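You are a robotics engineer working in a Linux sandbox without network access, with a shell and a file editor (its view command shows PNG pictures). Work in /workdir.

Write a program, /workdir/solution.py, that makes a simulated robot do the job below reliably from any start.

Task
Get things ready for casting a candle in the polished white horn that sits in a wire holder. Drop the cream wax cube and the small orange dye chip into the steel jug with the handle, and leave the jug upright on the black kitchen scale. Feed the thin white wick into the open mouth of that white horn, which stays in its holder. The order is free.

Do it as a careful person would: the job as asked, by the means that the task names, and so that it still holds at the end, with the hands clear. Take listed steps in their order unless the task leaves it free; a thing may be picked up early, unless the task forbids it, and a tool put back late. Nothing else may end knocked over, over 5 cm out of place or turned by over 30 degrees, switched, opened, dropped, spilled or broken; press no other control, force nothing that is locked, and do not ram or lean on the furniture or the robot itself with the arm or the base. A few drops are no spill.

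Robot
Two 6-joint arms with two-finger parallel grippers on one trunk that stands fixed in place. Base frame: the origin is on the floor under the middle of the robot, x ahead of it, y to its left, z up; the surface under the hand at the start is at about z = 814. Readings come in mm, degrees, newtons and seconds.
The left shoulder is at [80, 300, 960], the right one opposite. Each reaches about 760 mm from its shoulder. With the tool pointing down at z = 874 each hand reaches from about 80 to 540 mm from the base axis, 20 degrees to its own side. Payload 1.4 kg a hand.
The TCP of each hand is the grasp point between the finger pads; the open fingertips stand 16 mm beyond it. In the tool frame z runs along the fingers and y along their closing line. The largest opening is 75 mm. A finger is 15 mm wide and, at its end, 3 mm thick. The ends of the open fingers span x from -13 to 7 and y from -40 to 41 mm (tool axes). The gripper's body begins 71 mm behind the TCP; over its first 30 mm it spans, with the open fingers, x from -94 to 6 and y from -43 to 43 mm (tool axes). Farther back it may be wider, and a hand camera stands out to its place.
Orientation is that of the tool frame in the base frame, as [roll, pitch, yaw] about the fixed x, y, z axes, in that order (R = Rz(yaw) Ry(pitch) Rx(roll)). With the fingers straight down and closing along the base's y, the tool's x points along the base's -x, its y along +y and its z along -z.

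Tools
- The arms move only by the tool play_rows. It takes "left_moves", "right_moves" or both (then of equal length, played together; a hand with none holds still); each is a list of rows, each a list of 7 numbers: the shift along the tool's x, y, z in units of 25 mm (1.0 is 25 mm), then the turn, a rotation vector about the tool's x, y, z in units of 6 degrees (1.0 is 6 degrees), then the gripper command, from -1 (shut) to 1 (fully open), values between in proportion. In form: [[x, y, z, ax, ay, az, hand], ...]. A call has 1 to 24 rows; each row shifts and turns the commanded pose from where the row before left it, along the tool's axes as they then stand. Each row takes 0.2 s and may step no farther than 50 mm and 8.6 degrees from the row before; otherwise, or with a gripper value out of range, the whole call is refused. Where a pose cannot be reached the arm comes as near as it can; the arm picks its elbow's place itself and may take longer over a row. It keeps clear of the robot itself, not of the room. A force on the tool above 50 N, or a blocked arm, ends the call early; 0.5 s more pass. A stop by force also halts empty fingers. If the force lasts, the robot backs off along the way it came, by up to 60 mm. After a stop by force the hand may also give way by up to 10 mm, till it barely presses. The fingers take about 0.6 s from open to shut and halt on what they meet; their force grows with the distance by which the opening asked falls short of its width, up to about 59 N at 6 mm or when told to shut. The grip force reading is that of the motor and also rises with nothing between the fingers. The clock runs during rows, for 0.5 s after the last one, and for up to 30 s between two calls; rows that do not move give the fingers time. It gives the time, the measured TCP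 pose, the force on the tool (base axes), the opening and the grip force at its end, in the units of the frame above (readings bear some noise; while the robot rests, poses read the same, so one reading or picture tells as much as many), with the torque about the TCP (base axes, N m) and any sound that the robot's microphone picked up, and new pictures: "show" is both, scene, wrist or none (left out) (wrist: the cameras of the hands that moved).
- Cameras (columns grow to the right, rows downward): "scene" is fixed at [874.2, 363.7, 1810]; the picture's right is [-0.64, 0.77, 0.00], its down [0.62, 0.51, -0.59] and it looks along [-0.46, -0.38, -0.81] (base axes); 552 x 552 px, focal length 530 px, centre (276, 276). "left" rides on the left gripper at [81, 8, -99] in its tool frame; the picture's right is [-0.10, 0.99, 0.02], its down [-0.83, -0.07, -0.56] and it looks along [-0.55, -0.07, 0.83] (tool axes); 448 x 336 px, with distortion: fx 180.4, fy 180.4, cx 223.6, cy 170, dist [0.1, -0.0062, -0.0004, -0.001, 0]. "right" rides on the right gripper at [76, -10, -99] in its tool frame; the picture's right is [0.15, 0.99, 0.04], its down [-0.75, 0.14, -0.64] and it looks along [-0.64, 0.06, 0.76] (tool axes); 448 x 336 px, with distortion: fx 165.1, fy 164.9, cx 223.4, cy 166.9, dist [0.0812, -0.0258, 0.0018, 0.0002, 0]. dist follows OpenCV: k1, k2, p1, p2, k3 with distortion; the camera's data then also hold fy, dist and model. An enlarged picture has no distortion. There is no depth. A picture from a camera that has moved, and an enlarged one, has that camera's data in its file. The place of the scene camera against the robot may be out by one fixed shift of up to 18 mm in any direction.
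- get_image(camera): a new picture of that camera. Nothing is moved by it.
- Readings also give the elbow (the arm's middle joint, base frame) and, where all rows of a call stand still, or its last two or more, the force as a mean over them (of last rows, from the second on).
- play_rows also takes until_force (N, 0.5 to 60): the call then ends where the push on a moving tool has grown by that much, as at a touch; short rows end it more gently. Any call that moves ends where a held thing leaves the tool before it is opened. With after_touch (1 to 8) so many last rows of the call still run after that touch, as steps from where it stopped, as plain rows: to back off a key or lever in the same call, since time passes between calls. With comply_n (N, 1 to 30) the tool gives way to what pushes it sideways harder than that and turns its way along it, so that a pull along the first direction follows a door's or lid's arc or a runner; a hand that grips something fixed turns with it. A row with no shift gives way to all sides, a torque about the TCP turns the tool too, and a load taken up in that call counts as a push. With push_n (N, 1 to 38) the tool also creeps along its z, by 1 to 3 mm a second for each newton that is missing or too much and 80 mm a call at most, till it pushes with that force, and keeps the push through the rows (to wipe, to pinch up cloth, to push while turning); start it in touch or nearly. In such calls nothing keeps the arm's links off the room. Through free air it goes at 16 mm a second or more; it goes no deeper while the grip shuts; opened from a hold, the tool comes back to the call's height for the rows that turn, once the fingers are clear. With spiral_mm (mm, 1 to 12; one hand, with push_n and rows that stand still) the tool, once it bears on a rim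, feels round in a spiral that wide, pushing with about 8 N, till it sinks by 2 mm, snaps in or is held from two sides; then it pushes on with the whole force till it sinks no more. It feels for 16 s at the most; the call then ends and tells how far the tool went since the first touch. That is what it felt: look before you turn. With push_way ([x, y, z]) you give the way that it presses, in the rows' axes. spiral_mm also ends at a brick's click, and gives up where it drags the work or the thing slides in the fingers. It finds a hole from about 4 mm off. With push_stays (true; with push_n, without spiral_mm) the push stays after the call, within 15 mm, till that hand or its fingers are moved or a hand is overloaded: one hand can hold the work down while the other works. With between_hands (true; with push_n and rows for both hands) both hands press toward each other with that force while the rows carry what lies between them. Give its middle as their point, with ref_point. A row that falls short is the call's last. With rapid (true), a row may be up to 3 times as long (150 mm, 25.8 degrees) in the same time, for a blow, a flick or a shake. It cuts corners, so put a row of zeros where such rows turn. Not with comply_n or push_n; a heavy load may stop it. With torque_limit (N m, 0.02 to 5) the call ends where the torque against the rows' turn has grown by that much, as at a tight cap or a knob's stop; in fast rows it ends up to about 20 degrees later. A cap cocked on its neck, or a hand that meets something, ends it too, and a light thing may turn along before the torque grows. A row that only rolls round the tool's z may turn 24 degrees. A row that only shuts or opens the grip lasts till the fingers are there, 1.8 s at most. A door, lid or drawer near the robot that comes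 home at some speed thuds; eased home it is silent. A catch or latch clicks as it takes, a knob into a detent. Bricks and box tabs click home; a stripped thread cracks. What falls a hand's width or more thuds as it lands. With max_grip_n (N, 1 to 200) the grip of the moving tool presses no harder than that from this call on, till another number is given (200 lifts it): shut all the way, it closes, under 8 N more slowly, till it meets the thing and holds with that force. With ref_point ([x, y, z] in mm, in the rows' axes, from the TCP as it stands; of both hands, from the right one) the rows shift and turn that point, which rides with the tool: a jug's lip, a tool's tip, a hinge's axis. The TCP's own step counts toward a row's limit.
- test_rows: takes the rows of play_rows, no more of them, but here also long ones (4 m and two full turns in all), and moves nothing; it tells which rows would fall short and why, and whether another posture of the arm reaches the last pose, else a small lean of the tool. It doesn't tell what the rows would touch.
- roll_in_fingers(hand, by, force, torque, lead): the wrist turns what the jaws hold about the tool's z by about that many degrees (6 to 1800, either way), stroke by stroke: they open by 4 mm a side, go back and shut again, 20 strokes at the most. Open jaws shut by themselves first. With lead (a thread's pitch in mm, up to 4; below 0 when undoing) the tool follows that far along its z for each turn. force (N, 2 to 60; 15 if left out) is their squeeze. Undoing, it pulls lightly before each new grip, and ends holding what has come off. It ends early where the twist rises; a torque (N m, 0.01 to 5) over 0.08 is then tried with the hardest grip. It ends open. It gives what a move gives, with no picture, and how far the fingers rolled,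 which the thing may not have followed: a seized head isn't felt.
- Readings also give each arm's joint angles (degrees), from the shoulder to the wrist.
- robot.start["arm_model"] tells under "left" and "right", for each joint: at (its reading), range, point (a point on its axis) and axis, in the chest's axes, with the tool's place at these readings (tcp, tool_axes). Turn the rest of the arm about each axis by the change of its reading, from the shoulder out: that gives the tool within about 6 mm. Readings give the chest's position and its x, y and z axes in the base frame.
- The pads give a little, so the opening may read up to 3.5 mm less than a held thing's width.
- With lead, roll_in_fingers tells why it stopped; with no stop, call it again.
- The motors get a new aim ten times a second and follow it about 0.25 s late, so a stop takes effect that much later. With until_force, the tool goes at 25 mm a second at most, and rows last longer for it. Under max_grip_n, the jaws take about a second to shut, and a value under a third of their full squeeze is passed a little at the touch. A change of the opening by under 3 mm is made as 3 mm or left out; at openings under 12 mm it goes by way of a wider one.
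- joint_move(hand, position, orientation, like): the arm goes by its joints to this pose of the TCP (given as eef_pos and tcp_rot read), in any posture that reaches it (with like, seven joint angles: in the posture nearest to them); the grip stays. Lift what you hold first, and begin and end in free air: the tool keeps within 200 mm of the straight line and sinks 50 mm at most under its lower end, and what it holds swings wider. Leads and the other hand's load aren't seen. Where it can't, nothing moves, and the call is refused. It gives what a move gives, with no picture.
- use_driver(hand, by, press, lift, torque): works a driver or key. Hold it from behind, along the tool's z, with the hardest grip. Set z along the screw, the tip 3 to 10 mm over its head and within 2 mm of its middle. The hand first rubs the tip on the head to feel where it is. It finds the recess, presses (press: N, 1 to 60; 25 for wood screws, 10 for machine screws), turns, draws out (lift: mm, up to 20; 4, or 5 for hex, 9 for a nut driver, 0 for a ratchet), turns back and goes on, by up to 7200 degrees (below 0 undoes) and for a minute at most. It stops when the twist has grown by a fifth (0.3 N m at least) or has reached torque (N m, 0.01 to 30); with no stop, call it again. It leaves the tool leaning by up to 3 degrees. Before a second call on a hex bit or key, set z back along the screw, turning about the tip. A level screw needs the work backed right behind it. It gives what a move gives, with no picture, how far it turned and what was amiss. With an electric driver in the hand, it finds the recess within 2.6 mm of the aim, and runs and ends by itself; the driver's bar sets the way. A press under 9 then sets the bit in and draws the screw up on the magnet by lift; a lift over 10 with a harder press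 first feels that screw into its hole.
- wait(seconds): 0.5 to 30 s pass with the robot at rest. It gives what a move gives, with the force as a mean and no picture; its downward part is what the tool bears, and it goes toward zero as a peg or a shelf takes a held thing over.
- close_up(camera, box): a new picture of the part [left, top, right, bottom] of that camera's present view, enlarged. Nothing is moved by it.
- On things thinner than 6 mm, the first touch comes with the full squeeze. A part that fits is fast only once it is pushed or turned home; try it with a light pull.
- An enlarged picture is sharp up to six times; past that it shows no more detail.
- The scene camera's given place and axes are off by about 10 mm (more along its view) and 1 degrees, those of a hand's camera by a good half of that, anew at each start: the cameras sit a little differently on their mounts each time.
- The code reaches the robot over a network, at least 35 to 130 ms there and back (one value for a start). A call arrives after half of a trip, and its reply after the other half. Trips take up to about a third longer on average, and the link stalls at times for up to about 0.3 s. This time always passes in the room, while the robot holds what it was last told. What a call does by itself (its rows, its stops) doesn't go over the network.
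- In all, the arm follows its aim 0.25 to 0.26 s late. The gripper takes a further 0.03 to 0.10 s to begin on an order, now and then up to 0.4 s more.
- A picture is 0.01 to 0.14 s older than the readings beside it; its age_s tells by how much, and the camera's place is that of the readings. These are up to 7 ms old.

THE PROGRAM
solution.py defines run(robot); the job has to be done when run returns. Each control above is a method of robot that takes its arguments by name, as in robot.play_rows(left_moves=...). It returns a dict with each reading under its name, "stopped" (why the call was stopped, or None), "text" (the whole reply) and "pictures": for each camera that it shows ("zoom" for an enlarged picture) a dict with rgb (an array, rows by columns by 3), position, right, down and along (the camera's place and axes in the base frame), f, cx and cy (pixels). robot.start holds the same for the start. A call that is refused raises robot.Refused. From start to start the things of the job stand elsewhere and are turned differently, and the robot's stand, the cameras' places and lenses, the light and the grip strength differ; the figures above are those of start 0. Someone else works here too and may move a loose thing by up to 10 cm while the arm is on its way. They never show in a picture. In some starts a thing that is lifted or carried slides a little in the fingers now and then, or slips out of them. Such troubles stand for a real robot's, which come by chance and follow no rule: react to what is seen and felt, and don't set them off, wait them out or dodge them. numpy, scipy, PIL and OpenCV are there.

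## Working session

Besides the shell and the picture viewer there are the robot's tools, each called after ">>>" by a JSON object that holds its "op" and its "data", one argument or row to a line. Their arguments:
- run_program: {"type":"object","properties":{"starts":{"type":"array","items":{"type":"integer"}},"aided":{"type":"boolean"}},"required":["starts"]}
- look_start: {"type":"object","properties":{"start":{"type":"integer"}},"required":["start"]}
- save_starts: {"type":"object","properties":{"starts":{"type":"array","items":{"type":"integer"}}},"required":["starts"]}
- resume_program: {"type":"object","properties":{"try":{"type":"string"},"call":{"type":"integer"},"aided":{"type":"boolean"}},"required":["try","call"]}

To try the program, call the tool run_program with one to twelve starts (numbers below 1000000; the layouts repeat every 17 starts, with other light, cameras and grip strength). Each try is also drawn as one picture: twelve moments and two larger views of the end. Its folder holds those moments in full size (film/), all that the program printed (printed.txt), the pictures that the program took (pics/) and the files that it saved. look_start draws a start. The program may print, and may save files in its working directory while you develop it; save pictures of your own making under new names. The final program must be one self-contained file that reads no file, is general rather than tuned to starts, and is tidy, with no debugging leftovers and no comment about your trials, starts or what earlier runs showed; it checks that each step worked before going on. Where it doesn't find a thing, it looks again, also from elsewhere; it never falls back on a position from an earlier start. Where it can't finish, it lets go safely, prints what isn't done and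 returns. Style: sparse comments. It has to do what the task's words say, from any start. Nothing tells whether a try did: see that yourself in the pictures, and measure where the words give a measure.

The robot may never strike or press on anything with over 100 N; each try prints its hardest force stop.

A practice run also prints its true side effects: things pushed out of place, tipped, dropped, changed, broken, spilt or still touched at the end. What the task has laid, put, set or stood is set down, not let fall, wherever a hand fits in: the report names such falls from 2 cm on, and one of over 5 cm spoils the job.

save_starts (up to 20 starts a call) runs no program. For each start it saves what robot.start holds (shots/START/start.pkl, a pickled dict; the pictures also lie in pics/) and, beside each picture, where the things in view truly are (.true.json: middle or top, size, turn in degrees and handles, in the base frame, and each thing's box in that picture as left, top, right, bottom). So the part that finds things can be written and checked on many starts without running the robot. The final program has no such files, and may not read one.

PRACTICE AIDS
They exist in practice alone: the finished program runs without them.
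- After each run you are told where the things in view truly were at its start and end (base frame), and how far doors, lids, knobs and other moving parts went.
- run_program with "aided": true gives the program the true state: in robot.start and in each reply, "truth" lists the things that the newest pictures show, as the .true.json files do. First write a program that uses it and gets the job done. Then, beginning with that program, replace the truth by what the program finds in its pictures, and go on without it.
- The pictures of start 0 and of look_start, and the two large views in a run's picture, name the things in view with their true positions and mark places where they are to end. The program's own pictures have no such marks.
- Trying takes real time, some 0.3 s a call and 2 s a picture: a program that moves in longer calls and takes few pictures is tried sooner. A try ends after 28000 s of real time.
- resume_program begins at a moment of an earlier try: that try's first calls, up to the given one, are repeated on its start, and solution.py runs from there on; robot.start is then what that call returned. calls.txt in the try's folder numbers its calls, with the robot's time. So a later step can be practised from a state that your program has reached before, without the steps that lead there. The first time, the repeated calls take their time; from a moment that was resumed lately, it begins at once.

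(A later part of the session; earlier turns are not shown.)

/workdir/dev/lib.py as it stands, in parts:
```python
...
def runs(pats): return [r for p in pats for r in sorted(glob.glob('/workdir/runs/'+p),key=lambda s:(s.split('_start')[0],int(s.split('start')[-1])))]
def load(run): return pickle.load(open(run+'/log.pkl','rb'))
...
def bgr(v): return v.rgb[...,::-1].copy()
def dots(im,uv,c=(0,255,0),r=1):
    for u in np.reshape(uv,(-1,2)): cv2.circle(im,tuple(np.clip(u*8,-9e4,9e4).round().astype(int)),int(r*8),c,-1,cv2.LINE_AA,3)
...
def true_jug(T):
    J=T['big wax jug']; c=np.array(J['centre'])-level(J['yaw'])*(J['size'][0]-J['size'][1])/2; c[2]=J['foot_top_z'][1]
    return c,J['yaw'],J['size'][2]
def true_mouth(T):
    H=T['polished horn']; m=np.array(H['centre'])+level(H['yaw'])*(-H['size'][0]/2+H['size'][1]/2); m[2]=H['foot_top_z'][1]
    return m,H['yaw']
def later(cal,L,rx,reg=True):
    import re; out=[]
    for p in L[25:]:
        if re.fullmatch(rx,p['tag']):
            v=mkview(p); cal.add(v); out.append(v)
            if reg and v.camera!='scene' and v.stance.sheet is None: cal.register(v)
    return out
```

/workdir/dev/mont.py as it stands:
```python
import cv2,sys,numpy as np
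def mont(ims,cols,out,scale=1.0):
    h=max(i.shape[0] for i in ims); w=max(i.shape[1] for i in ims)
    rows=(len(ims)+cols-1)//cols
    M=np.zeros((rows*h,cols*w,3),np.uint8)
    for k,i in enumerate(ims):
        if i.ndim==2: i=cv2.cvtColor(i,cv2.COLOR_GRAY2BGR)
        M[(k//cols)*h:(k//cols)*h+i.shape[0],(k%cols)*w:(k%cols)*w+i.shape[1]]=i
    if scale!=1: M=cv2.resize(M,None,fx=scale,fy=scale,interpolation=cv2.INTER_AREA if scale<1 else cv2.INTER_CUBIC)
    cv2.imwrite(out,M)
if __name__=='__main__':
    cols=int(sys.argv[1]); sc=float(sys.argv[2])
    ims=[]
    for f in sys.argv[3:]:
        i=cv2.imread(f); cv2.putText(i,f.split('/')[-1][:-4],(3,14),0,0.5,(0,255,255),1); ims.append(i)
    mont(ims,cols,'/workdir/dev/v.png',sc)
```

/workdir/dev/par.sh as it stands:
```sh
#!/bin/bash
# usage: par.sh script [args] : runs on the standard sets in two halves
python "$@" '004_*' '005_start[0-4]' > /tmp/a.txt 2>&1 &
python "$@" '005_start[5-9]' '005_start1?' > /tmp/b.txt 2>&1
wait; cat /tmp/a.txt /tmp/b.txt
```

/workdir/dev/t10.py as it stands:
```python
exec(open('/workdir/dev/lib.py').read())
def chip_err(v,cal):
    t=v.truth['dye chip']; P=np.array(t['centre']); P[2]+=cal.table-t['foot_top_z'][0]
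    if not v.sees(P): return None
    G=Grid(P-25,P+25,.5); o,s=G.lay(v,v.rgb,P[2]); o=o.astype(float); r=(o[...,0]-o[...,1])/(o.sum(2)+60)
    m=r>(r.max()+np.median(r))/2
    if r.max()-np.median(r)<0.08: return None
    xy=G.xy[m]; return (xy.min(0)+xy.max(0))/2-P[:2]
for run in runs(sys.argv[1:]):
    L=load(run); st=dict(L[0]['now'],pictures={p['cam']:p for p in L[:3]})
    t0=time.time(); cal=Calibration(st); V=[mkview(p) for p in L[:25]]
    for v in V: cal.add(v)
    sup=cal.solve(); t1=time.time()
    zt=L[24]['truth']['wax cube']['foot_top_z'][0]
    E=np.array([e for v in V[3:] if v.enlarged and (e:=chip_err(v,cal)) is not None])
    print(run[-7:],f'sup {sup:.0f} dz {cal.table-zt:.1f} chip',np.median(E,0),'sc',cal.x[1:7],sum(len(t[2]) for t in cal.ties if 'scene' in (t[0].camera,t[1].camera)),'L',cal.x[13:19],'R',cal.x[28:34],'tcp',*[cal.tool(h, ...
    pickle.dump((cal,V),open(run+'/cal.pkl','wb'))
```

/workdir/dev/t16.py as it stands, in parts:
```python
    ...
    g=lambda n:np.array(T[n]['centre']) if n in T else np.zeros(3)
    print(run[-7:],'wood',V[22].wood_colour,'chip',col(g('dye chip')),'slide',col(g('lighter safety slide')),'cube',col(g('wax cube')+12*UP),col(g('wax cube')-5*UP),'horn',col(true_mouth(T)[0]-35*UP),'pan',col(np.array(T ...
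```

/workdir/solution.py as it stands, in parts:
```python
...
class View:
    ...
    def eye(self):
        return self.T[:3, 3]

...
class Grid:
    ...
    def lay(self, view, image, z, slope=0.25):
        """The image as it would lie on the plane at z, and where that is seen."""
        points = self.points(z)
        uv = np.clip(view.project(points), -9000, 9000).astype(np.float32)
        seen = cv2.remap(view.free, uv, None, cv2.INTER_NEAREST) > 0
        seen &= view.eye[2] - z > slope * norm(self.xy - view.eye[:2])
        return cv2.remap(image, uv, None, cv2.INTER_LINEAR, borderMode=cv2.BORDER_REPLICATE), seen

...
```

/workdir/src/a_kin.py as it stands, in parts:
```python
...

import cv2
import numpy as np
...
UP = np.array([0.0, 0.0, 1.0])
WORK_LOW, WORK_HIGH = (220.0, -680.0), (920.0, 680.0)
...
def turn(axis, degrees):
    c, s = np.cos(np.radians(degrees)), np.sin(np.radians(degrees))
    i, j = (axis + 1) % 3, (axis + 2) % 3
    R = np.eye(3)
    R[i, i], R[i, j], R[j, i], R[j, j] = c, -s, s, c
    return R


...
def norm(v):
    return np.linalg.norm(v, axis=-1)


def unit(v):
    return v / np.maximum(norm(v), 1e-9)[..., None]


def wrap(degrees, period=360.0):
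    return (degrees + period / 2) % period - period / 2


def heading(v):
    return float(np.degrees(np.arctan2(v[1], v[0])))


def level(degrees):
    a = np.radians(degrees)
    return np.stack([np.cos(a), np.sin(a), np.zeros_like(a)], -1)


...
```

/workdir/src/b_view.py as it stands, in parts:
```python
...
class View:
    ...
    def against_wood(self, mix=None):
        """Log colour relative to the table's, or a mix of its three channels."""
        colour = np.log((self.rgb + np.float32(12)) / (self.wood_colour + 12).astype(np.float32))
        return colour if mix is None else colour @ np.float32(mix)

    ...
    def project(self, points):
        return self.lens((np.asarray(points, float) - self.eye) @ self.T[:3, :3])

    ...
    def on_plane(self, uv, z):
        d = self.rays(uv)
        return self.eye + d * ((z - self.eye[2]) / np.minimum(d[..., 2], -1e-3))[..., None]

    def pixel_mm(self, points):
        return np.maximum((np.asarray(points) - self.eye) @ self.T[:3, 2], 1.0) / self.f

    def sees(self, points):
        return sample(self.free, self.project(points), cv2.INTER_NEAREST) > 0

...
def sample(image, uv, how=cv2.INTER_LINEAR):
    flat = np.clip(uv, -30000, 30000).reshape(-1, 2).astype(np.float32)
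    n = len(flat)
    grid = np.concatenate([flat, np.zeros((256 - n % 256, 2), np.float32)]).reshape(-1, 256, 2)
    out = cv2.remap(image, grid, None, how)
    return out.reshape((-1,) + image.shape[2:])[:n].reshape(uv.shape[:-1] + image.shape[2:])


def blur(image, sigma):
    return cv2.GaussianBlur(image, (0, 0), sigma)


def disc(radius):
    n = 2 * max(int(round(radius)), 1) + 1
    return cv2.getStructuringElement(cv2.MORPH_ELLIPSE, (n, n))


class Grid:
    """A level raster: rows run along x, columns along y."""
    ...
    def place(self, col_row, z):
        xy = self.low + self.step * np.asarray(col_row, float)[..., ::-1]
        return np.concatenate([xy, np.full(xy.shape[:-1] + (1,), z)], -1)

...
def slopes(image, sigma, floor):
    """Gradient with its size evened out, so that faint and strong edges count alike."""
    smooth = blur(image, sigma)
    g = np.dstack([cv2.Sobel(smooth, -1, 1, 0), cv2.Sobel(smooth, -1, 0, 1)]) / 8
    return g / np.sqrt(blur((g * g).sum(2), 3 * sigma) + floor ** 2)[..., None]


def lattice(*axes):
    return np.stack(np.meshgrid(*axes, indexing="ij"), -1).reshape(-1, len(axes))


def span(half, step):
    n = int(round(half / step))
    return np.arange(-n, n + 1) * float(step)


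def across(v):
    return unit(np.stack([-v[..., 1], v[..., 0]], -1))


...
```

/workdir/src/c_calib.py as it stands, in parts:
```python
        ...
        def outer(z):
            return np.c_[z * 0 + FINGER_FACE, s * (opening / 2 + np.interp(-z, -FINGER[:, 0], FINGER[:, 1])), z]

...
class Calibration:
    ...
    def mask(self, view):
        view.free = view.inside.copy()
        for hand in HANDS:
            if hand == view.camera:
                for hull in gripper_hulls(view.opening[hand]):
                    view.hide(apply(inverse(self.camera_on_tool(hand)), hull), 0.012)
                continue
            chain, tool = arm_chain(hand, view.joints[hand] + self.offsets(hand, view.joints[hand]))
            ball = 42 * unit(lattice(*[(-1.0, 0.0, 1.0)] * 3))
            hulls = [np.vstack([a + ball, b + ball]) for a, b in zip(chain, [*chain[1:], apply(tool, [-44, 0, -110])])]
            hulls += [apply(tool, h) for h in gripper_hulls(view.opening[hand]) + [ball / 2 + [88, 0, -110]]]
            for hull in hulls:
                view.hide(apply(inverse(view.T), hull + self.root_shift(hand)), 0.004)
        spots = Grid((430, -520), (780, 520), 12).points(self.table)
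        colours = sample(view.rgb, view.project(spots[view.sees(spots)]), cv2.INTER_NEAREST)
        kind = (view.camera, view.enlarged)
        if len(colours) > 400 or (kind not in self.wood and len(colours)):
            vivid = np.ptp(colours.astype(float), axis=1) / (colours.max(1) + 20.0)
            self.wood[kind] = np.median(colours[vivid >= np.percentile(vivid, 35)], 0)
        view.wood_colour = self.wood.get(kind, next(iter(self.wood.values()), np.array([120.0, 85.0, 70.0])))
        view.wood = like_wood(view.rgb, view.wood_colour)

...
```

```bash
cd /workdir && sed -i 's/^import cv2$/from types import SimpleNamespace as Thing\n\nimport cv2/; /^from scipy.optimize/d' src/a_kin.py && cat > src/d_find.py <<'E'


# ---------------------------------------------------------------- finding things

PALE, ORANGE, WARM, STEEL = (0.1, 0.5, 0.4), (1.0, -0.7, -0.3), (1.3, 0.2, -0.5), (-1.0, 0.2, 0.8)
BITS = {"wax cube": Thing(size=np.array([28.3, 28.3, 24.5]), mix=PALE, low=0.15, high=0.75),
        "dye chip": Thing(size=np.array([14.0, 14.0, 9.6]), mix=ORANGE, low=0.08, high=0.45)}
WICK_LENGTH, JUG_HEIGHT, JUG_RIM, HORN_HEIGHT, HORN_LIP = 102.0, 125.0, 39.0, 228.0, 25.0
SCALE_SIZE = np.array([208.0, 160.0, 17.0])


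def sharpest(views, point):
    """The sharpest picture of a point from each stance."""
    return list({v.stance: v for v in sorted(views, key=lambda v: v.f) if v.sees(point).mean() > 0.5}.values())


def overlay(images, grid, z, slope=0.2):
    """Mean of the images over the stances on the plane at z, and the number of stances."""
    layers = {}
    for view in sorted(images, key=lambda v: v.f):
        layer, seen = grid.lay(view, images[view], z, slope)
        under, before = layers.get(view.stance, (0, False))
        layers[view.stance] = np.where(seen, layer, under), seen | before
    count = sum(seen.astype(np.float32) for _, seen in layers.values())
    return sum(layer for layer, _ in layers.values()) / np.maximum(count, 1), count


def peaks(score, apart, most):
    top = (score == cv2.dilate(score, np.ones((2 * int(apart) + 1,) * 2))) & (score > max(0.35 * score.max(), 1e-4))
    return np.argwhere(top)[np.argsort(-score[top])][:most]


def climb(score, x, steps, rounds=9, tries=120):
    """Local search for the best x; score takes a batch."""
    dice = np.random.default_rng(0)
    x, steps = np.array(x, float), np.array(steps, float)
    mean = x
    for _ in range(rounds):
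        batch = np.vstack([x, mean, mean + dice.normal(size=(tries, len(x))) * steps])
        values = score(batch)
        elite = batch[np.argsort(-values)[:tries // 10]]
        x, mean, steps = elite[0], elite[:tries // 20].mean(0), 0.3 * steps + 0.65 * elite.std(0)
    return x, float(values.max())


def cross_section(view, image, points, along, width):
    """The image left of, on and right of curves through points, and where that is in sight."""
    uv = view.project(points)
    side = across(view.project(points + along) - uv) * width
    return (*sample(image, np.stack([uv + side, uv, uv - side])), sample(view.free, uv, cv2.INTER_NEAREST) > 0)


def thin_bright(view, mix, mm):
    size = view.pixel_mm(view.on_plane(view.c, 900.0)) if view.camera == "scene" else 400.0 / view.f
    image = blur(view.against_wood(mix), 0.6)
    return np.tanh(cv2.morphologyEx(image, cv2.MORPH_TOPHAT, disc(max(mm / size, 2))) ** 2 / 0.04)


class Ridges:
    """Scores curves in space by how well they lie on thin bright lines in the pictures."""

    def __init__(self, views, near, mix, mm, faint=0.15):
        self.layers, self.faint = [], faint
        for view in sharpest(views, near):
            width = max(mm / float(view.pixel_mm(near).mean()), 1.8)
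            self.layers.append((view, blur(view.against_wood(mix), width / 3.5), width))

    def each(self, points, along):
        out = []
        for view, image, width in self.layers:
            left, on, right, seen = cross_section(view, image, points, along, width)
            ridge = on - (left + right) / 2 - 0.35 * abs(left - right)
            out.append((np.tanh(np.maximum(ridge, -0.02) / self.faint) * seen, seen))
        return np.array(out).reshape((-1, 2) + points.shape[:-1]).swapaxes(0, 1)

    def __call__(self, points, along):
        ridge, seen = self.each(points, along)
        return ridge.sum((0, -1)) / (seen.sum((0, -1)) + 0.3 * points.shape[-2])


def table_top(views, grid, z):
    share, count = overlay({v: v.wood.astype(np.float32) for v in views}, grid, z)
    wood = cv2.morphologyEx(((share > 0.7) & (count > 1)).astype(np.uint8), cv2.MORPH_OPEN, disc(16 / grid.step))
    labels, _ = ndimage.label(cv2.dilate(wood, disc(16 / grid.step)))
    if wood.any():
        main = wood * (labels == np.bincount(labels[wood > 0]).argmax())
        cv2.fillConvexPoly(wood, cv2.convexHull(cv2.findNonZero(main)), 2)
    return wood == 2


def bit_likeness(view, kind):
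    return np.clip((view.against_wood(kind.mix) - kind.low) / (kind.high - kind.low), 0, 1)


def fit_bit(views, kind, at, table, reach=3.0):
    """Fits a block that stands on the table to its outline in the pictures."""
    layers = []
    for view in sharpest(views, at):
        width = max(2.2 / view.pixel_mm(at), 1.4)
        layers.append((view, blur(bit_likeness(view, kind), width / 2), width))
    if not layers:
        return None

    def score(batch):
        axes = np.stack([level(batch[:, 2]), level(batch[:, 2] + 90), np.tile(UP, (len(batch), 1))], 1)
        half = axes * batch[:, 3:, None] / 2
        centre = np.c_[batch[:, :2], table + batch[:, 5] / 2]
        total, weight = 0.0, 1e-6
        for view, image, width in layers:
            outward = np.cross(unit(centre - view.eye)[:, None], axes)
            middles = np.sign(outward @ axes.swapaxes(1, 2)) @ half
            edges = middles[:, :, None] + half[:, :, None] * span(0.7, 0.35)[:, None]
            along = np.concatenate([axes, -axes], 1)[:, :, None]
            out, _, within, seen = cross_section(view, image, centre[:, None, None] + np.hstack([edges, -edges]),
                                                 along, width)
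            length = np.tile(norm(outward), 2)[..., None] / max(view.pixel_mm(at), 0.5)
            total += ((within - out) * seen * length).sum((1, 2))
            weight += ((0.75 * seen + 0.25) * length).sum((1, 2))
        sizes = np.sort(batch[:, 3:]) / np.sort(kind.size)
        return total / weight - 0.5 * (sizes.mean(1) - 1) ** 2 - 2 * sizes.var(1)

    starts = np.array([np.r_[at[:2], yaw, kind.size] for yaw in range(0, 90, 10)])
    x, fit = climb(score, starts[score(starts).argmax()], np.r_[reach, reach, 20, 1.0, 1.0, 1.2], 11)
    return Thing(at=np.r_[x[:2], table + x[5] / 2], yaw=x[2], size=x[3:], fit=fit)


def best_of(things, least):
    return max((t for t in things if t and t.fit > least), key=lambda t: t.fit, default=None)


def find_bit(views, kind, grid, allowed, table):
    z = table + kind.size[2] / 2
    like, count = overlay({v: bit_likeness(v, kind) for v in views}, grid, z)
    wood, _ = overlay({v: v.wood.astype(np.float32) for v in views}, grid, table)
    r = kind.size[0] / 2 / grid.step
    around = cv2.blur(wood, (int(2 * r + 24 / grid.step),) * 2)
    score = (blur(like ** 2, 0.45 * r) - blur(like ** 2, 1.6 * r)) * count / (count + 1) * allowed
    fits = []
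    for i, j in peaks(score * np.minimum(around, 0.4), 2 * r, 4):
        bit = fit_bit(views, kind, grid.place((j, i), z), table)
        if bit:
            bit.fit *= min(around[i, j] / (0.55 - 0.008 * kind.size[0]), 1.0)
            fits.append(bit)
    return fits


def wick_line(ridges, foot, tip, part=np.linspace(0.12, 0.95, 22)):
    along = (tip - foot)[..., None, :]
    return ridges(foot[..., None, :] + along * part[:, None], unit(along))


def fit_standing_wick(views, foot, reach=2.0):
    ridges = Ridges(views, foot + np.outer([15, 50, 85], UP), PALE, 4.0)

    def ends(batch):
        feet = np.c_[batch[:, :2], np.full(len(batch), foot[2])]
        return feet, feet + np.c_[batch[:, 2:], np.full(len(batch), WICK_LENGTH)]

    x, fit = climb(lambda b: wick_line(ridges, *ends(b)) - 0.002 * (b[:, 2:] ** 2).sum(1),
                   np.r_[foot[:2], 0, 0], [reach, reach, 0.7, 0.7])
    (foot,), (tip,) = ends(x[None])
    beyond = wick_line(ridges, foot, tip, np.linspace(1.15, 1.4, 10))
    return Thing(at=foot, tip=tip, upright=True, fit=fit - 0.5 * max(beyond, 0), stances=len(ridges.layers))


def find_standing_wick(views, grid, allowed, table):
    images = {v: cv2.dilate(thin_bright(v, PALE, 4.0), disc(1)) for v in views}
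    layers = [overlay(images, grid, table + h) for h in range(12, 95, 13)]
    score = np.mean([np.sqrt(share * count / (count + 1)) for share, count in layers], 0) ** 2 * allowed
    return [fit_standing_wick(views, grid.place((j, i), table)) for i, j in peaks(score, 10 / grid.step, 5)]


def ring_spots(views, mix, grid, allowed, heights, radius, most):
    """Places where a thin bright level ring may lie."""
    images = {v: thin_bright(v, mix, 4.5) for v in views}
    r = norm(lattice(*[span(radius + 14, grid.step)] * 2))
    ring, halo = np.exp(-((r - radius) / 3.0) ** 2), np.exp(-((r - radius) / 9.0) ** 2)
    kernel = (ring / ring.sum() - 0.8 * halo / halo.sum()).reshape(int(len(r) ** 0.5), -1).astype(np.float32)
    scores = []
    for z in heights:
        share, count = overlay(images, grid, z, 0.1)
        scores.append(cv2.filter2D(np.minimum(share * count / (count + 1), 0.6) ** 2, -1, kernel) * allowed)
    scores = np.array(scores)
    return [grid.place((j, i), heights[scores[:, i, j].argmax()])
            for i, j in peaks(scores.max(0), 15 / grid.step, most)]


def jug_rim(batch):
    """Rims for rows of x, y, z, the handle's heading, radius and two slopes."""
    around = np.arange(-177.0, 180, 6)
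    spout = np.minimum(1 / np.cos(np.radians(np.maximum(38 - abs(around), 0))), 1.22)
    rim = level(batch[:, 3:4] + 180 + around) * (batch[:, 4:5] * spout)[..., None]
    rim[..., 2] = -(rim[..., :2] * batch[:, None, 5:7]).sum(2)
    return batch[:, None, :3] + rim, unit(np.roll(rim, -1, 1) - np.roll(rim, 1, 1))


def fit_jug(views, at, yaw=None, reach=3.0, height=3.0, slope=0.0):
    near = at + JUG_RIM * level(np.arange(0.0, 360, 60))
    x = np.r_[at, yaw or 0.0, JUG_RIM, 0, 0]
    for mm, steps in ((3.5 + reach, [reach, reach, height, 0, 1, slope, slope]),
                      (3.5, [1.5, 1.5, height / 2, 6, 0.7, slope / 2, slope / 2])):
        ridges = Ridges(views, near, PALE, mm)
        x, fit = climb(lambda b: ridges(*jug_rim(b)), x, steps, 8)
        if not steps[3]:
            turned = x + np.outer(np.arange(0, 360, 6), np.eye(7)[3])
            x = turned[Ridges(views, near, PALE, 5.0)(*jug_rim(turned)).argmax()]
    return Thing(at=x[:3], yaw=wrap(x[3]), radius=x[4], axis=unit(np.r_[x[5:], 1]), fit=fit,
                 stances=len(ridges.layers))


def find_jug(views, grid, allowed, table):
    heights = table + JUG_HEIGHT + np.arange(-12, 32, 4.0)
    return [fit_jug(views, at) for at in ring_spots(views, PALE, grid, allowed, heights, JUG_RIM, 3)]


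def fit_mouth(views, at):
    around = level(np.arange(0.0, 360, 10))
    x = np.r_[at, HORN_LIP]
    for mm, steps in ((7.0, [3, 3, 3, 0.7]), (4.5, [1.2, 1.2, 1.2, 0.5])):
        ridges = Ridges(views, at, WARM, mm)
        x, fit = climb(lambda b: ridges(b[:, None, :3] + b[:, 3:, None] * around, np.cross(UP, around))
                       - 0.003 * (b[:, 3] - HORN_LIP) ** 2, x, steps, 7)
    body = x[:3] + lattice([-10, 0, 10], [-10, 0, 10], [-15, -30, -45, -70])
    pale = [np.median(sample(v.against_wood(PALE), v.project(body))) for v in sharpest(views, body)]
    white = np.clip(np.percentile(pale, 35) / 0.25, 0, 1) if pale else 0.0
    return Thing(at=x[:3], radius=x[3], fit=fit * white, stances=len(ridges.layers))


def find_mouth(views, grid, allowed, table):
    pale = {v: np.clip(v.against_wood(PALE) / 0.25, 0, 1) for v in views}
    body = np.mean([overlay(pale, grid, table + HORN_HEIGHT - d, 0.1)[0] for d in (25, 40, 70)], 0)
    heights = table + HORN_HEIGHT + span(24, 4)
    return [fit_mouth(views, at)
            for at in ring_spots(views, WARM, grid, allowed * blur(body, 8 / grid.step) ** 3, heights, HORN_LIP, 3)]


def scale_outline(inset=0.0):
    long, wide = SCALE_SIZE[:2] / 2 - inset
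    points = [(long * s, y, 0) for s in (1, -1) for y in span(56, 8)]
    points += [(x, wide * s, 0) for s in (1, -1) for x in span(80, 8)]
    along = [(0, s, 0) for s in (1, -1) for _ in span(56, 8)] + [(-s, 0, 0) for s in (1, -1) for _ in span(80, 8)]
    return np.array(points), np.array(along, float)


def fit_scale(views, at, yaw):
    outline, along = scale_outline()
    x = np.r_[at[:2], yaw, 1.0]
    for mm, steps in ((9.0, [5, 5, 3, 0.02]), (4.0, [2, 2, 1, 0.01])):
        layers = []
        for view in sharpest(views, at + outline @ turn(2, yaw).T):
            width = max(mm / view.pixel_mm(at), 1.5)
            layers.append((view, blur(view.wood.astype(np.float32), width / 2), width))

        def score(batch):
            axes = np.stack([level(batch[:, 2]), level(batch[:, 2] + 90)], 1)
            points = np.c_[batch[:, :2], np.full(len(batch), at[2])][:, None] + outline[:, :2] @ axes * batch[:, 3:, None]
            ways = along[:, :2] @ axes
            total, weight = np.zeros(len(batch)), 0.3 * len(outline)
            for view, image, width in layers:
                facing = (np.cross(ways, UP) * (view.eye - points)).sum(2) > 0
                out, _, within, seen = cross_section(view, image, points - 10 * facing[..., None] * UP, ways, width)
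                total += ((out - within) * seen).sum(1)
                weight += seen.sum(1)
            return total / weight

        x, fit = climb(score, x, steps, 7, 80)
    centre, lit = np.r_[x[:2], at[2]], []
    for yaw in (x[2], x[2] + 180):
        display = centre + lattice([-82, -74, -66], span(24, 6), [0]) @ turn(2, yaw).T * x[3]
        lit.append(np.median([np.median(sample(v.tone, v.project(display)))
                              - np.median(sample(v.tone, v.project(display + 32 * level(yaw))))
                              for v in sharpest(views, display)] or [0.0]))
    yaw = x[2] + 180 * np.argmax(lit)
    return Thing(at=centre, yaw=wrap(yaw), pan=centre + 17 * level(yaw), fit=fit * np.clip(max(lit) / 0.4, 0.3, 1))


def find_scale(views, grid, allowed, table):
    z = table + SCALE_SIZE[2]
    black = {v: (~v.wood * np.where(v.against_wood((1, 0, 0)) < -0.1, 1.0, 0.4)).astype(np.float32) for v in views}
    share, _ = overlay(black, grid, z)
    offsets = span(150, grid.step)
    xy = lattice(offsets, offsets).reshape(len(offsets), -1, 2)
    yaws, scores = np.arange(-90, 90, 7.5), []
    for yaw in yaws:
        beyond = (abs(xy @ turn(2, yaw)[:2, :2]) - SCALE_SIZE[:2] / 2).max(2)
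        within, border = beyond < -4, (beyond > 8) & (beyond < 28)
        scores.append(cv2.filter2D(share, -1, np.float32(within / within.sum() - border / border.sum())) * allowed)
    scores = np.array(scores)
    return [fit_scale(views, grid.place((j, i), z), yaws[scores[:, i, j].argmax()])
            for i, j in peaks(scores.max(0), 60 / grid.step, 2)]
E
cat > dev/t17.py <<'E'
exec(open('/workdir/dev/lib.py').read())
def show(name,f,P,extra=lambda t:''):
    t0=time.time(); F=sorted([t for t in f() if t],key=lambda t:-t.fit)
    if not F: return f'{name} NONE'
    return f"{name} {F[0].at-P}{extra(F[0])} {F[0].fit:.2f}/{F[1].fit if len(F)>1 else 0:.2f} {time.time()-t0:.1f}s"
for run in runs(sys.argv[2:]):
    cal,V=pickle.load(open(run+'/cal.pkl','rb')); T=V[24].truth; V=V[3:]; z=cal.table
    G=Grid(WORK_LOW,WORK_HIGH,2.); A=table_top(V,G,z); G4=Grid(WORK_LOW,WORK_HIGH,4.); o=[]; w=sys.argv[1]
    if 'b' in w:
        for n in BITS: o.append(show(n[4:],lambda:find_bit(V,BITS[n],G,A,z),T[n]['centre'],lambda t:f" y{wrap(t.yaw-T[n]['yaw'],90):.0f} {t.size}"))
    if 'w' in w: o.append(show('wick',lambda:find_standing_wick(V,G,A,z),np.r_[T['tabbed wick']['centre'][:2],z]))
    c,y,h=true_jug(T)
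    if 'j' in w: o.append(show('jug',lambda:find_jug(V,G,A,z),c,lambda t:f" y{wrap(t.yaw-y):.0f} r{t.radius*125/h:.1f}"))
    if 'm' in w: o.append(show('mouth',lambda:find_mouth(V,G,A,z),true_mouth(T)[0],lambda t:f" r{t.radius*125/h:.1f}"))
    if 's' in w: o.append(show('scale',lambda:find_scale(V,G4,A[::2,::2],z),np.r_[T['kitchen scale']['centre'][:2],z+17],lambda t:f" y{wrap(t.yaw-T['kitchen scale']['yaw']-90):.0f}"))
    print(run[-2:],' | '.join(o))
E
dev/par.sh dev/t17.py bw; dev/par.sh dev/t17.py jms
```

```text
t7 cube [ 0.8 -0.6  0.3] y0 [26.7 25.8 24.7] 0.46/0.22 0.4s | chip [ 0.6 -0.1  0.6] y-5 [12.9 13.1  9.3] 0.59/0.00 0.2s | wick [ 0.5 -0.   0. ] 0.85/0.24 0.7s
13 cube [-0.  -0.3  1.6] y2 [26.9 27.6 24.4] 0.50/0.22 0.4s | chip [0.  1.  1.2] y25 [14.  14.   9.6] 0.57/0.00 0.2s | wick [-0.2  0.2  0. ] 0.80/0.19 0.6s
t0 cube [-0.  -0.7 -0.4] y-0 [27.1 25.8 24.3] 0.38/0.22 0.4s | chip [ 0.  -1.   0.3] y-13 [14.  14.   9.6] 0.80/0.00 0.2s | wick [-0.5 -0.4  0. ] 0.82/0.21 0.7s
t1 cube [ 1.1 -0.2  0.2] y-0 [27.6 27.5 24.5] 0.44/0.18 0.4s | chip [2.  1.  0.8] y30 [14.  14.   9.6] 0.46/0.32 0.3s | wick [-0.4 -0.6  0. ] 0.83/0.24 0.7s
t2 cube [-0.2 -2.  -1.2] y-1 [27.  25.8 24.5] 0.44/0.18 0.5s | chip [ 1.2 -2.3 -0.9] y3 [12.5 12.1  9.1] 0.59/0.22 0.3s | wick [-0.2 -1.5  0. ] 0.87/0.43 0.7s
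t3 cube [ 0.9  0.5 -0.7] y-1 [26.6 26.9 24. ] 0.58/0.22 0.5s | chip [0.6 0.4 0.1] y-8 [12.4 13.2  9.5] 0.63/0.00 0.3s | wick [-0.   0.2  0. ] 0.93/0.16 0.7s
t4 cube [-0.2 -0.3  0.7] y-2 [26.2 25.8 24.7] 0.48/0.21 0.4s | chip [-1.   0.   1.2] y10 [14.  14.   9.6] 0.76/0.00 0.2s | wick [-1.4 -1.8  0. ] 0.74/0.23 0.7s
t5 cube [ 0.9 -1.1  0.3] y-1 [25.8 25.6 24.3] 0.42/0.30 0.4s | chip [-0.2 -0.5  0.7] y3 [12.7 13.   9.1] 0.53/0.00 0.2s | wick [-0.2 -1.2  0. ] 0.71/0.33 0.7s
t6 cube [-0.   0.5  1. ] y-1 [25.7 27.3 25.4] 0.50/0.17 0.4s | chip [-0.5  0.4  1. ] y-1 [12.5 13.8  9.4] 0.61/0.00 0.2s | wick [-1.3  0.3  0. ] 0.91/0.34 0.7s
t8 cube [ 0.  -0.7 -1.7] y-0 [26.9 26.7 24.9] 0.47/0.24 0.4s | chip [-0.1  0.  -1.7] y6 [12.  12.8  8.8] 0.60/0.00 0.2s | wick [-0.1 -0.4  0. ] 0.87/0.26 0.7s
t9 cube [-0.   0.9  0.4] y4 [27.1 25.7 23.8] 0.45/0.13 0.4s | chip [1.  1.5 0.3] y3 [14.1 13.   9.7] 0.49/0.00 0.2s | wick [0.2 2.2 0. ] 0.77/0.20 0.7s
10 cube [-0.1 -1.  -0.8] y-3 [26.9 25.8 24.4] 0.48/0.16 0.5s | chip [ 1.  -1.  -0.2] y10 [14.  14.   9.6] 0.68/0.25 0.3s | wick [-0.  -1.9  0. ] 0.77/0.22 0.7s
11 cube [-0.  -1.8  0.3] y1 [27.2 26.6 24.5] 0.48/0.21 0.5s | chip [ 0.  -2.   0.8] y38 [14.  14.   9.6] 0.48/0.00 0.2s | wick [-1.  -1.5  0. ] 0.85/0.24 0.7s
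15 cube [ 0.  -0.4  1.1] y3 [27.9 26.6 24.1] 0.42/0.19 0.4s | chip [ 0.3 -0.6  0.6] y5 [12.4 13.3  9.1] 0.61/0.00 0.3s | wick [-0.6 -0.9  0. ] 0.87/0.17 0.8s
t7 jug [-1.1  1.   0.5] y-5 r39.4 0.76/0.00 1.1s | mouth [-277.6 -550.3    1.5] r22.7 0.12/0.12 1.4s | scale [-2.4  0.5  0. ] y1 0.19/0.05 0.3s
13 jug [-0.8  0.4  1.5] y-3 r39.7 0.81/0.00 1.0s | mouth [ 2.4  1.2 -2.9] r25.3 0.29/0.15 1.3s | scale [-0.6  0.8  0. ] y-0 0.47/0.06 0.3s
t0 jug [0.6 0.6 0.4] y-2 r40.0 0.73/0.00 1.0s | mouth [ 162.9 -292.7  -20.7] r25.1 0.07/0.05 1.3s | scale [1.7 1.2 0. ] y1 0.62/0.14 0.3s
t1 jug [-0.3  1.2  0.6] y-2 r39.7 0.74/0.00 1.0s | mouth [ 5.6  8.8 -6.7] r25.7 0.11/0.04 1.3s | scale [-1.   0.5  0. ] y-0 0.22/0.06 0.2s
t2 jug [ 2.3 -3.9 -0.8] y2 r39.7 0.75/0.00 1.0s | mouth [ 0.3 -7.9 -9. ] r26.3 0.20/0.02 1.3s | scale [-2.3 -1.   0. ] y0 0.66/0.04 0.3s
t3 jug [-0.   1.6 -0. ] y2 r39.4 0.79/0.00 1.0s | mouth [-269.  -603.5    0.3] r24.9 0.28/0.27 1.4s | scale [0.  0.9 0. ] y-0 0.21/0.08 0.3s
t4 jug [-0.9  0.4  0.4] y0 r39.7 0.80/0.00 1.1s | mouth [-155.4 -708.8    4. ] r22.3 0.42/0.42 1.5s | scale [-1.7  0.8  0. ] y0 0.58/0.06 0.3s
t5 jug [-0.2 -2.9  1.7] y3 r39.4 0.75/0.00 1.1s | mouth [ 1.6  0.1 -5. ] r25.7 0.29/0.27 1.4s | scale [-2.2  0.5  0. ] y-1 0.59/0.06 0.3s
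t6 jug [ 1.9 -1.   0.9] y-3 r39.5 0.77/0.00 1.0s | mouth [-255.  -611.8    3. ] r23.1 0.20/0.18 1.3s | scale [0.4 2.1 0. ] y0 0.21/0.08 0.3s
t8 jug [ 1.5 -2.5 -1.3] y-10 r39.0 0.63/0.00 1.0s | mouth [-253.7 -602.9    7.5] r21.2 0.29/0.17 1.3s | scale [ 0.1 -0.1  0. ] y0 0.68/0.12 0.3s
t9 jug [ 1.   2.7 -1.1] y-0 r39.7 0.54/0.00 1.0s | mouth [-9.9 23.7 20.2] r25.6 0.16/0.00 1.2s | scale [-2.7  3.6  0. ] y0 0.62/0.00 0.2s
10 jug [-2.6 -2.6  1. ] y-0 r39.6 0.70/0.12 1.0s | mouth [ 2.9  0.6 -3.5] r25.3 0.27/0.14 1.3s | scale [-1.   1.2  0. ] y1 0.72/0.08 0.2s
11 jug [ 0.1 -0.7  0.1] y-1 r39.4 0.78/0.00 1.0s | mouth [-218.1 -672.2    5.8] r25.4 0.35/0.32 1.3s | scale [-1.7 -0.1  0. ] y-0 0.68/0.13 0.3s
15 jug [-1.8  1.   0.9] y-5 r39.5 0.75/0.00 1.1s | mouth [ 1.7  0.1 -4.5] r24.8 0.14/0.02 1.5s | scale [-1.  -0.7  0. ] y-0 0.20/0.14 0.3s
```

```bash
cd /workdir && cat > dev/t18.py <<'E'
exec(open('/workdir/dev/lib.py').read())
ims=[]
for run in runs(sys.argv[1:]):
    cal,V=pickle.load(open(run+'/cal.pkl','rb')); L=load(run)
    W=later(cal,L,'horn',False); m,_=true_mouth(V[24].truth)
    for v in W:
        c=v.project(m-15*UP); s=200/(110/v.pixel_mm(m)); sg=1 if v.camera=='scene' else -1
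        ims.append(cv2.warpAffine(bgr(v),np.array([[s*sg,0,100-c[0]*s*sg],[0,s*sg,100-c[1]*s*sg]]),(200,200),flags=cv2.INTER_CUBIC))
mont(ims,9,'dev/v.png',1)
E
python dev/t18.py '004_*' '005_*'
```

```text
(no output)
```

View /workdir/dev/v.png

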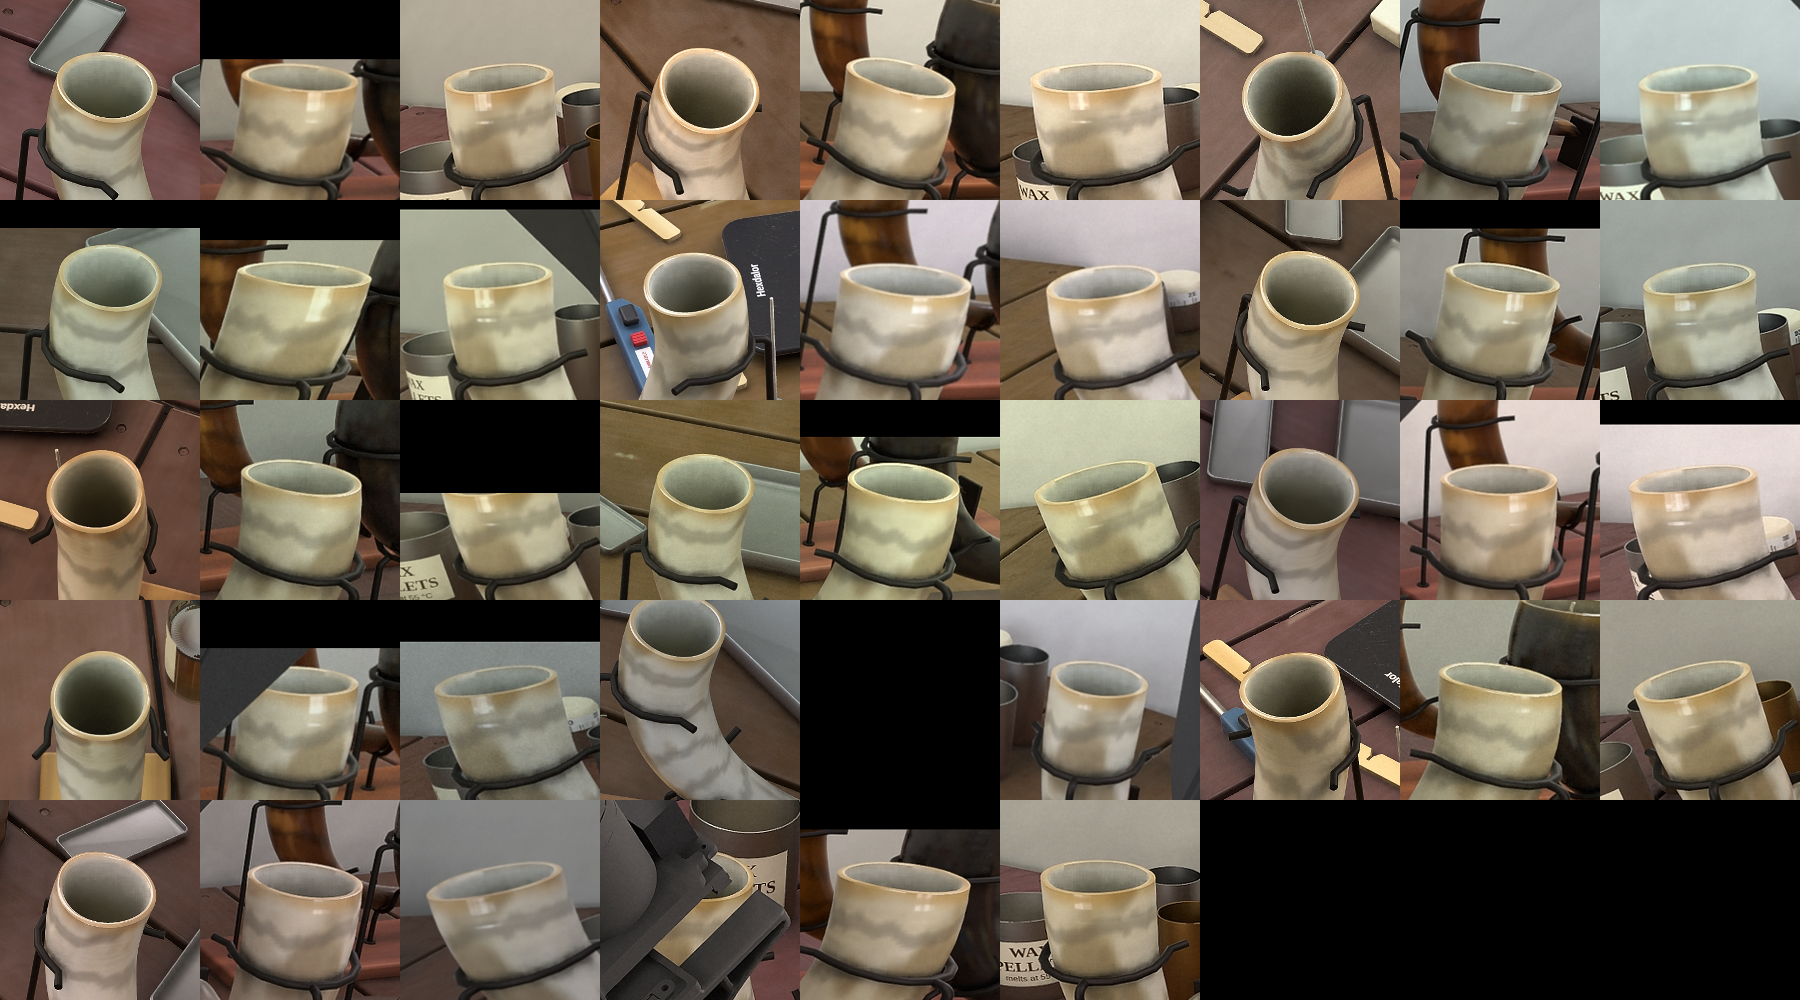

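```bash
cd /workdir && python - <<'E'
s=open('src/c_calib.py').read()
a=s.index('        spots = Grid((430'); b=s.index('        view.wood_colour =')
s=s[:a]+'''        spots = Grid((430, -600), (850, 600), 12).points(self.table)
        colours = sample(view.rgb, view.project(spots[view.sees(spots)]), cv2.INTER_NEAREST).astype(float)
        kind = (view.camera, view.enlarged)
        if len(colours) > 400 or (kind not in self.wood and len(colours)):
            red = (colours[:, 0] - colours[:, 1:].mean(1)) / (colours[:, 0] + 20.0)
            least = np.percentile(red, 85)
            if least > 0.12 or kind not in self.wood:
                self.wood[kind] = np.median(colours[red >= min(0.65 * least, least)], 0)
'''+s[b:]
open('src/c_calib.py','w').write(s)
s=open('src/d_find.py').read()
a=s.index('def fit_mouth'); b=s.index('def scale_outline')
s=s[:a]+'''def fit_mouth(views, at, reach=5.0):
    """Fits the lip of the horn and the outline of its upper end."""
    around, down = level(np.arange(0.0, 360, 12)), -np.arange(4.0, 40, 5)[:, None] * UP
    views, x = sharpest(views, at - [[0, 0, 0], [0, 0, 20]]), np.r_[at, HORN_LIP]
    for mm, steps in ((6.0, [reach, reach, reach, 0.3]), (1.6, [2, 2, 2, 0.6])):
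        widths = [max(mm / v.pixel_mm(at), 1.0) for v in views]
        images = [blur(v.against_wood(WARM), w / 2) for v, w in zip(views, widths)]

        def score(batch):
            centre, lip, total, weight = batch[:, None, :3], batch[:, 3:, None], np.zeros(len(batch)), 60.0
            for view, image, width in zip(views, images, widths):
                away = level(heading(at - view.eye))
                far, side = around[around @ away > 0], np.cross(away, UP)
                points = np.hstack([(lip - 2.2) * around, (lip + 2.2) * far, (lip + 2) * side + down,
                                    down - (lip + 2) * side])
                along = np.vstack([np.cross(around, UP), np.cross(UP, far), 0 * down + UP, 0 * down - UP])
                out, _, within, seen = cross_section(view, image, centre + points, along, width)
                trust = seen * np.clip(1.2 / view.pixel_mm(at), 0.3, 1.5)
                total += (np.tanh(np.maximum(within - out, -0.03) / 0.2) * trust).sum(1)
                weight += trust.sum(1)
            return total / weight - 0.003 * (batch[:, 3] - HORN_LIP) ** 2

        x, fit = climb(score, x, steps, 8)
    body = x[:3] + lattice([-10, 0, 10], [-10, 0, 10], [-15, -30, -45, -70])
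    pale = [np.median(sample(v.against_wood(PALE), v.project(body))) for v in views] or [0.0]
    return Thing(at=x[:3], radius=x[3], fit=fit * np.clip(np.median(pale) / 0.25, 0, 1), stances=len(views))


def find_mouth(views, grid, allowed, table):
    pale = {v: np.clip(v.against_wood(PALE) / 0.25, 0, 1) for v in views}
    layers = [overlay(pale, grid, table + HORN_HEIGHT - d, 0.1) for d in (15, 25, 35, 70, 85)]
    body = np.mean([share * count / (count + 1) * (count > 2) for share, count in layers], 0) ** 3
    score = (blur(body, 8 / grid.step) - blur(body, 40 / grid.step)) * allowed
    return [fit_mouth(views, grid.place((j, i), table + HORN_HEIGHT), 8.0) for i, j in peaks(score, 30 / grid.step, 4)]


'''+s[b:]
open('src/d_find.py','w').write(s)
s=open('dev/t17.py').read()
s=s.replace("    if 's' in w:","    if 'M' in w: W=later(cal,load(run),'horn',False); m=best_of(find_mouth(V,G,A,z),0); o.append(show('mouth',lambda:[fit_mouth(V+W,m.at)],true_mouth(T)[0],lambda t:f' r{t.radius*125/h:.1f}'))\n    if 's' in w:")
open('dev/t17.py','w').write(s)
E
dev/par.sh dev/t10.py | cut -c1-85 | grep start9;  dev/par.sh dev/t17.py mM
cat > dev/t19.py <<'E'
exec(open('/workdir/dev/lib.py').read())
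ims=[]
for run in runs(sys.argv[1:]):
    cal,V=pickle.load(open(run+'/cal.pkl','rb')); T=V[24].truth; S=T['kitchen scale']; c=np.r_[S['centre'][:2],cal.table+17]; y=S['yaw']+90
    for v in (V[13],V[22]):
        u=np.arange(-130,130,.8); P=c+u[None,:,None]*level(y)-u[:,None,None]*level(y+90); im=sample(bgr(v),v.project(P))
        dots(im,(lattice(span(120,20),span(120,20))+130)/.8,r=.7); ims.append(im)
mont(ims,6,'dev/v.png',1)
E
python dev/t19.py 004_start7 '005_start[13]'
```

```text
_start9 sup 463 dz 1.7 chip [-0.8  1.8] sc [ 8.1  7.8 -1.4 -1.5  0.2 -0.2] 157 L [ 0.
t7 mouth [ 1.3 -0.5 -2.3] r25.1 0.37/0.06 0.8s | mouth [ 1.8  0.7 -3.1] r24.9 0.52/0.00 0.2s
13 mouth [ 1.7  0.9 -1.3] r25.1 0.45/0.15 0.9s | mouth [ 1.6  1.1 -2.2] r25.1 0.58/0.00 0.1s
t0 mouth [ 2.5 -0.  -2.5] r25.2 0.38/0.38 0.7s | mouth [ 2.4  0.3 -3. ] r25.2 0.51/0.00 0.1s
t1 mouth [2.8 1.5 0.2] r25.3 0.38/0.13 0.7s | mouth [ 2.3  1.3 -1. ] r25.2 0.52/0.00 0.1s
t2 mouth [ 2.2 -3.  -3.8] r25.4 0.42/0.10 0.7s | mouth [ 2.2 -2.9 -4.8] r25.5 0.55/0.00 0.1s
t3 mouth [ 2.4 -0.8 -2.1] r25.1 0.44/0.16 0.7s | mouth [ 2.2 -0.1 -3.4] r25.2 0.60/0.00 0.1s
t4 mouth [ 2.2 -0.6 -1.9] r25.2 0.55/0.55 0.8s | mouth [ 2.  -0.4 -2.7] r25.2 0.63/0.00 0.1s
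t5 mouth [ 1.  -0.5 -2.4] r25.3 0.47/0.11 0.8s | mouth [ 0.8 -0.6 -3.3] r25.0 0.57/0.00 0.1s
t6 mouth [ 0.7  1.3 -2.6] r24.9 0.42/0.06 0.7s | mouth [ 0.4  1.7 -3.4] r25.0 0.54/0.00 0.1s
t8 mouth [ 2.3  0.2 -3.2] r24.9 0.44/0.10 0.7s | mouth [ 2.4  0.7 -5. ] r25.3 0.56/0.00 0.1s
t9 mouth [-2.7  2.5 -1.5] r25.1 0.50/0.17 0.7s | mouth [-2.5  2.6 -1.7] r25.2 0.60/0.00 0.1s
10 mouth [ 3.4 -0.3 -2.7] r25.0 0.46/0.08 0.8s | mouth [ 2.7 -0.3 -3.5] r25.3 0.60/0.00 0.1s
11 mouth [ 1.4 -1.2 -2.7] r25.0 0.51/0.14 0.8s | mouth [ 1. -1. -4.] r25.2 0.64/0.00 0.1s
15 mouth [ 1.8  0.5 -1.3] r25.0 0.35/0.12 0.8s | mouth [ 1.6  0.5 -1.7] r25.0 0.54/0.00 0.1s
```

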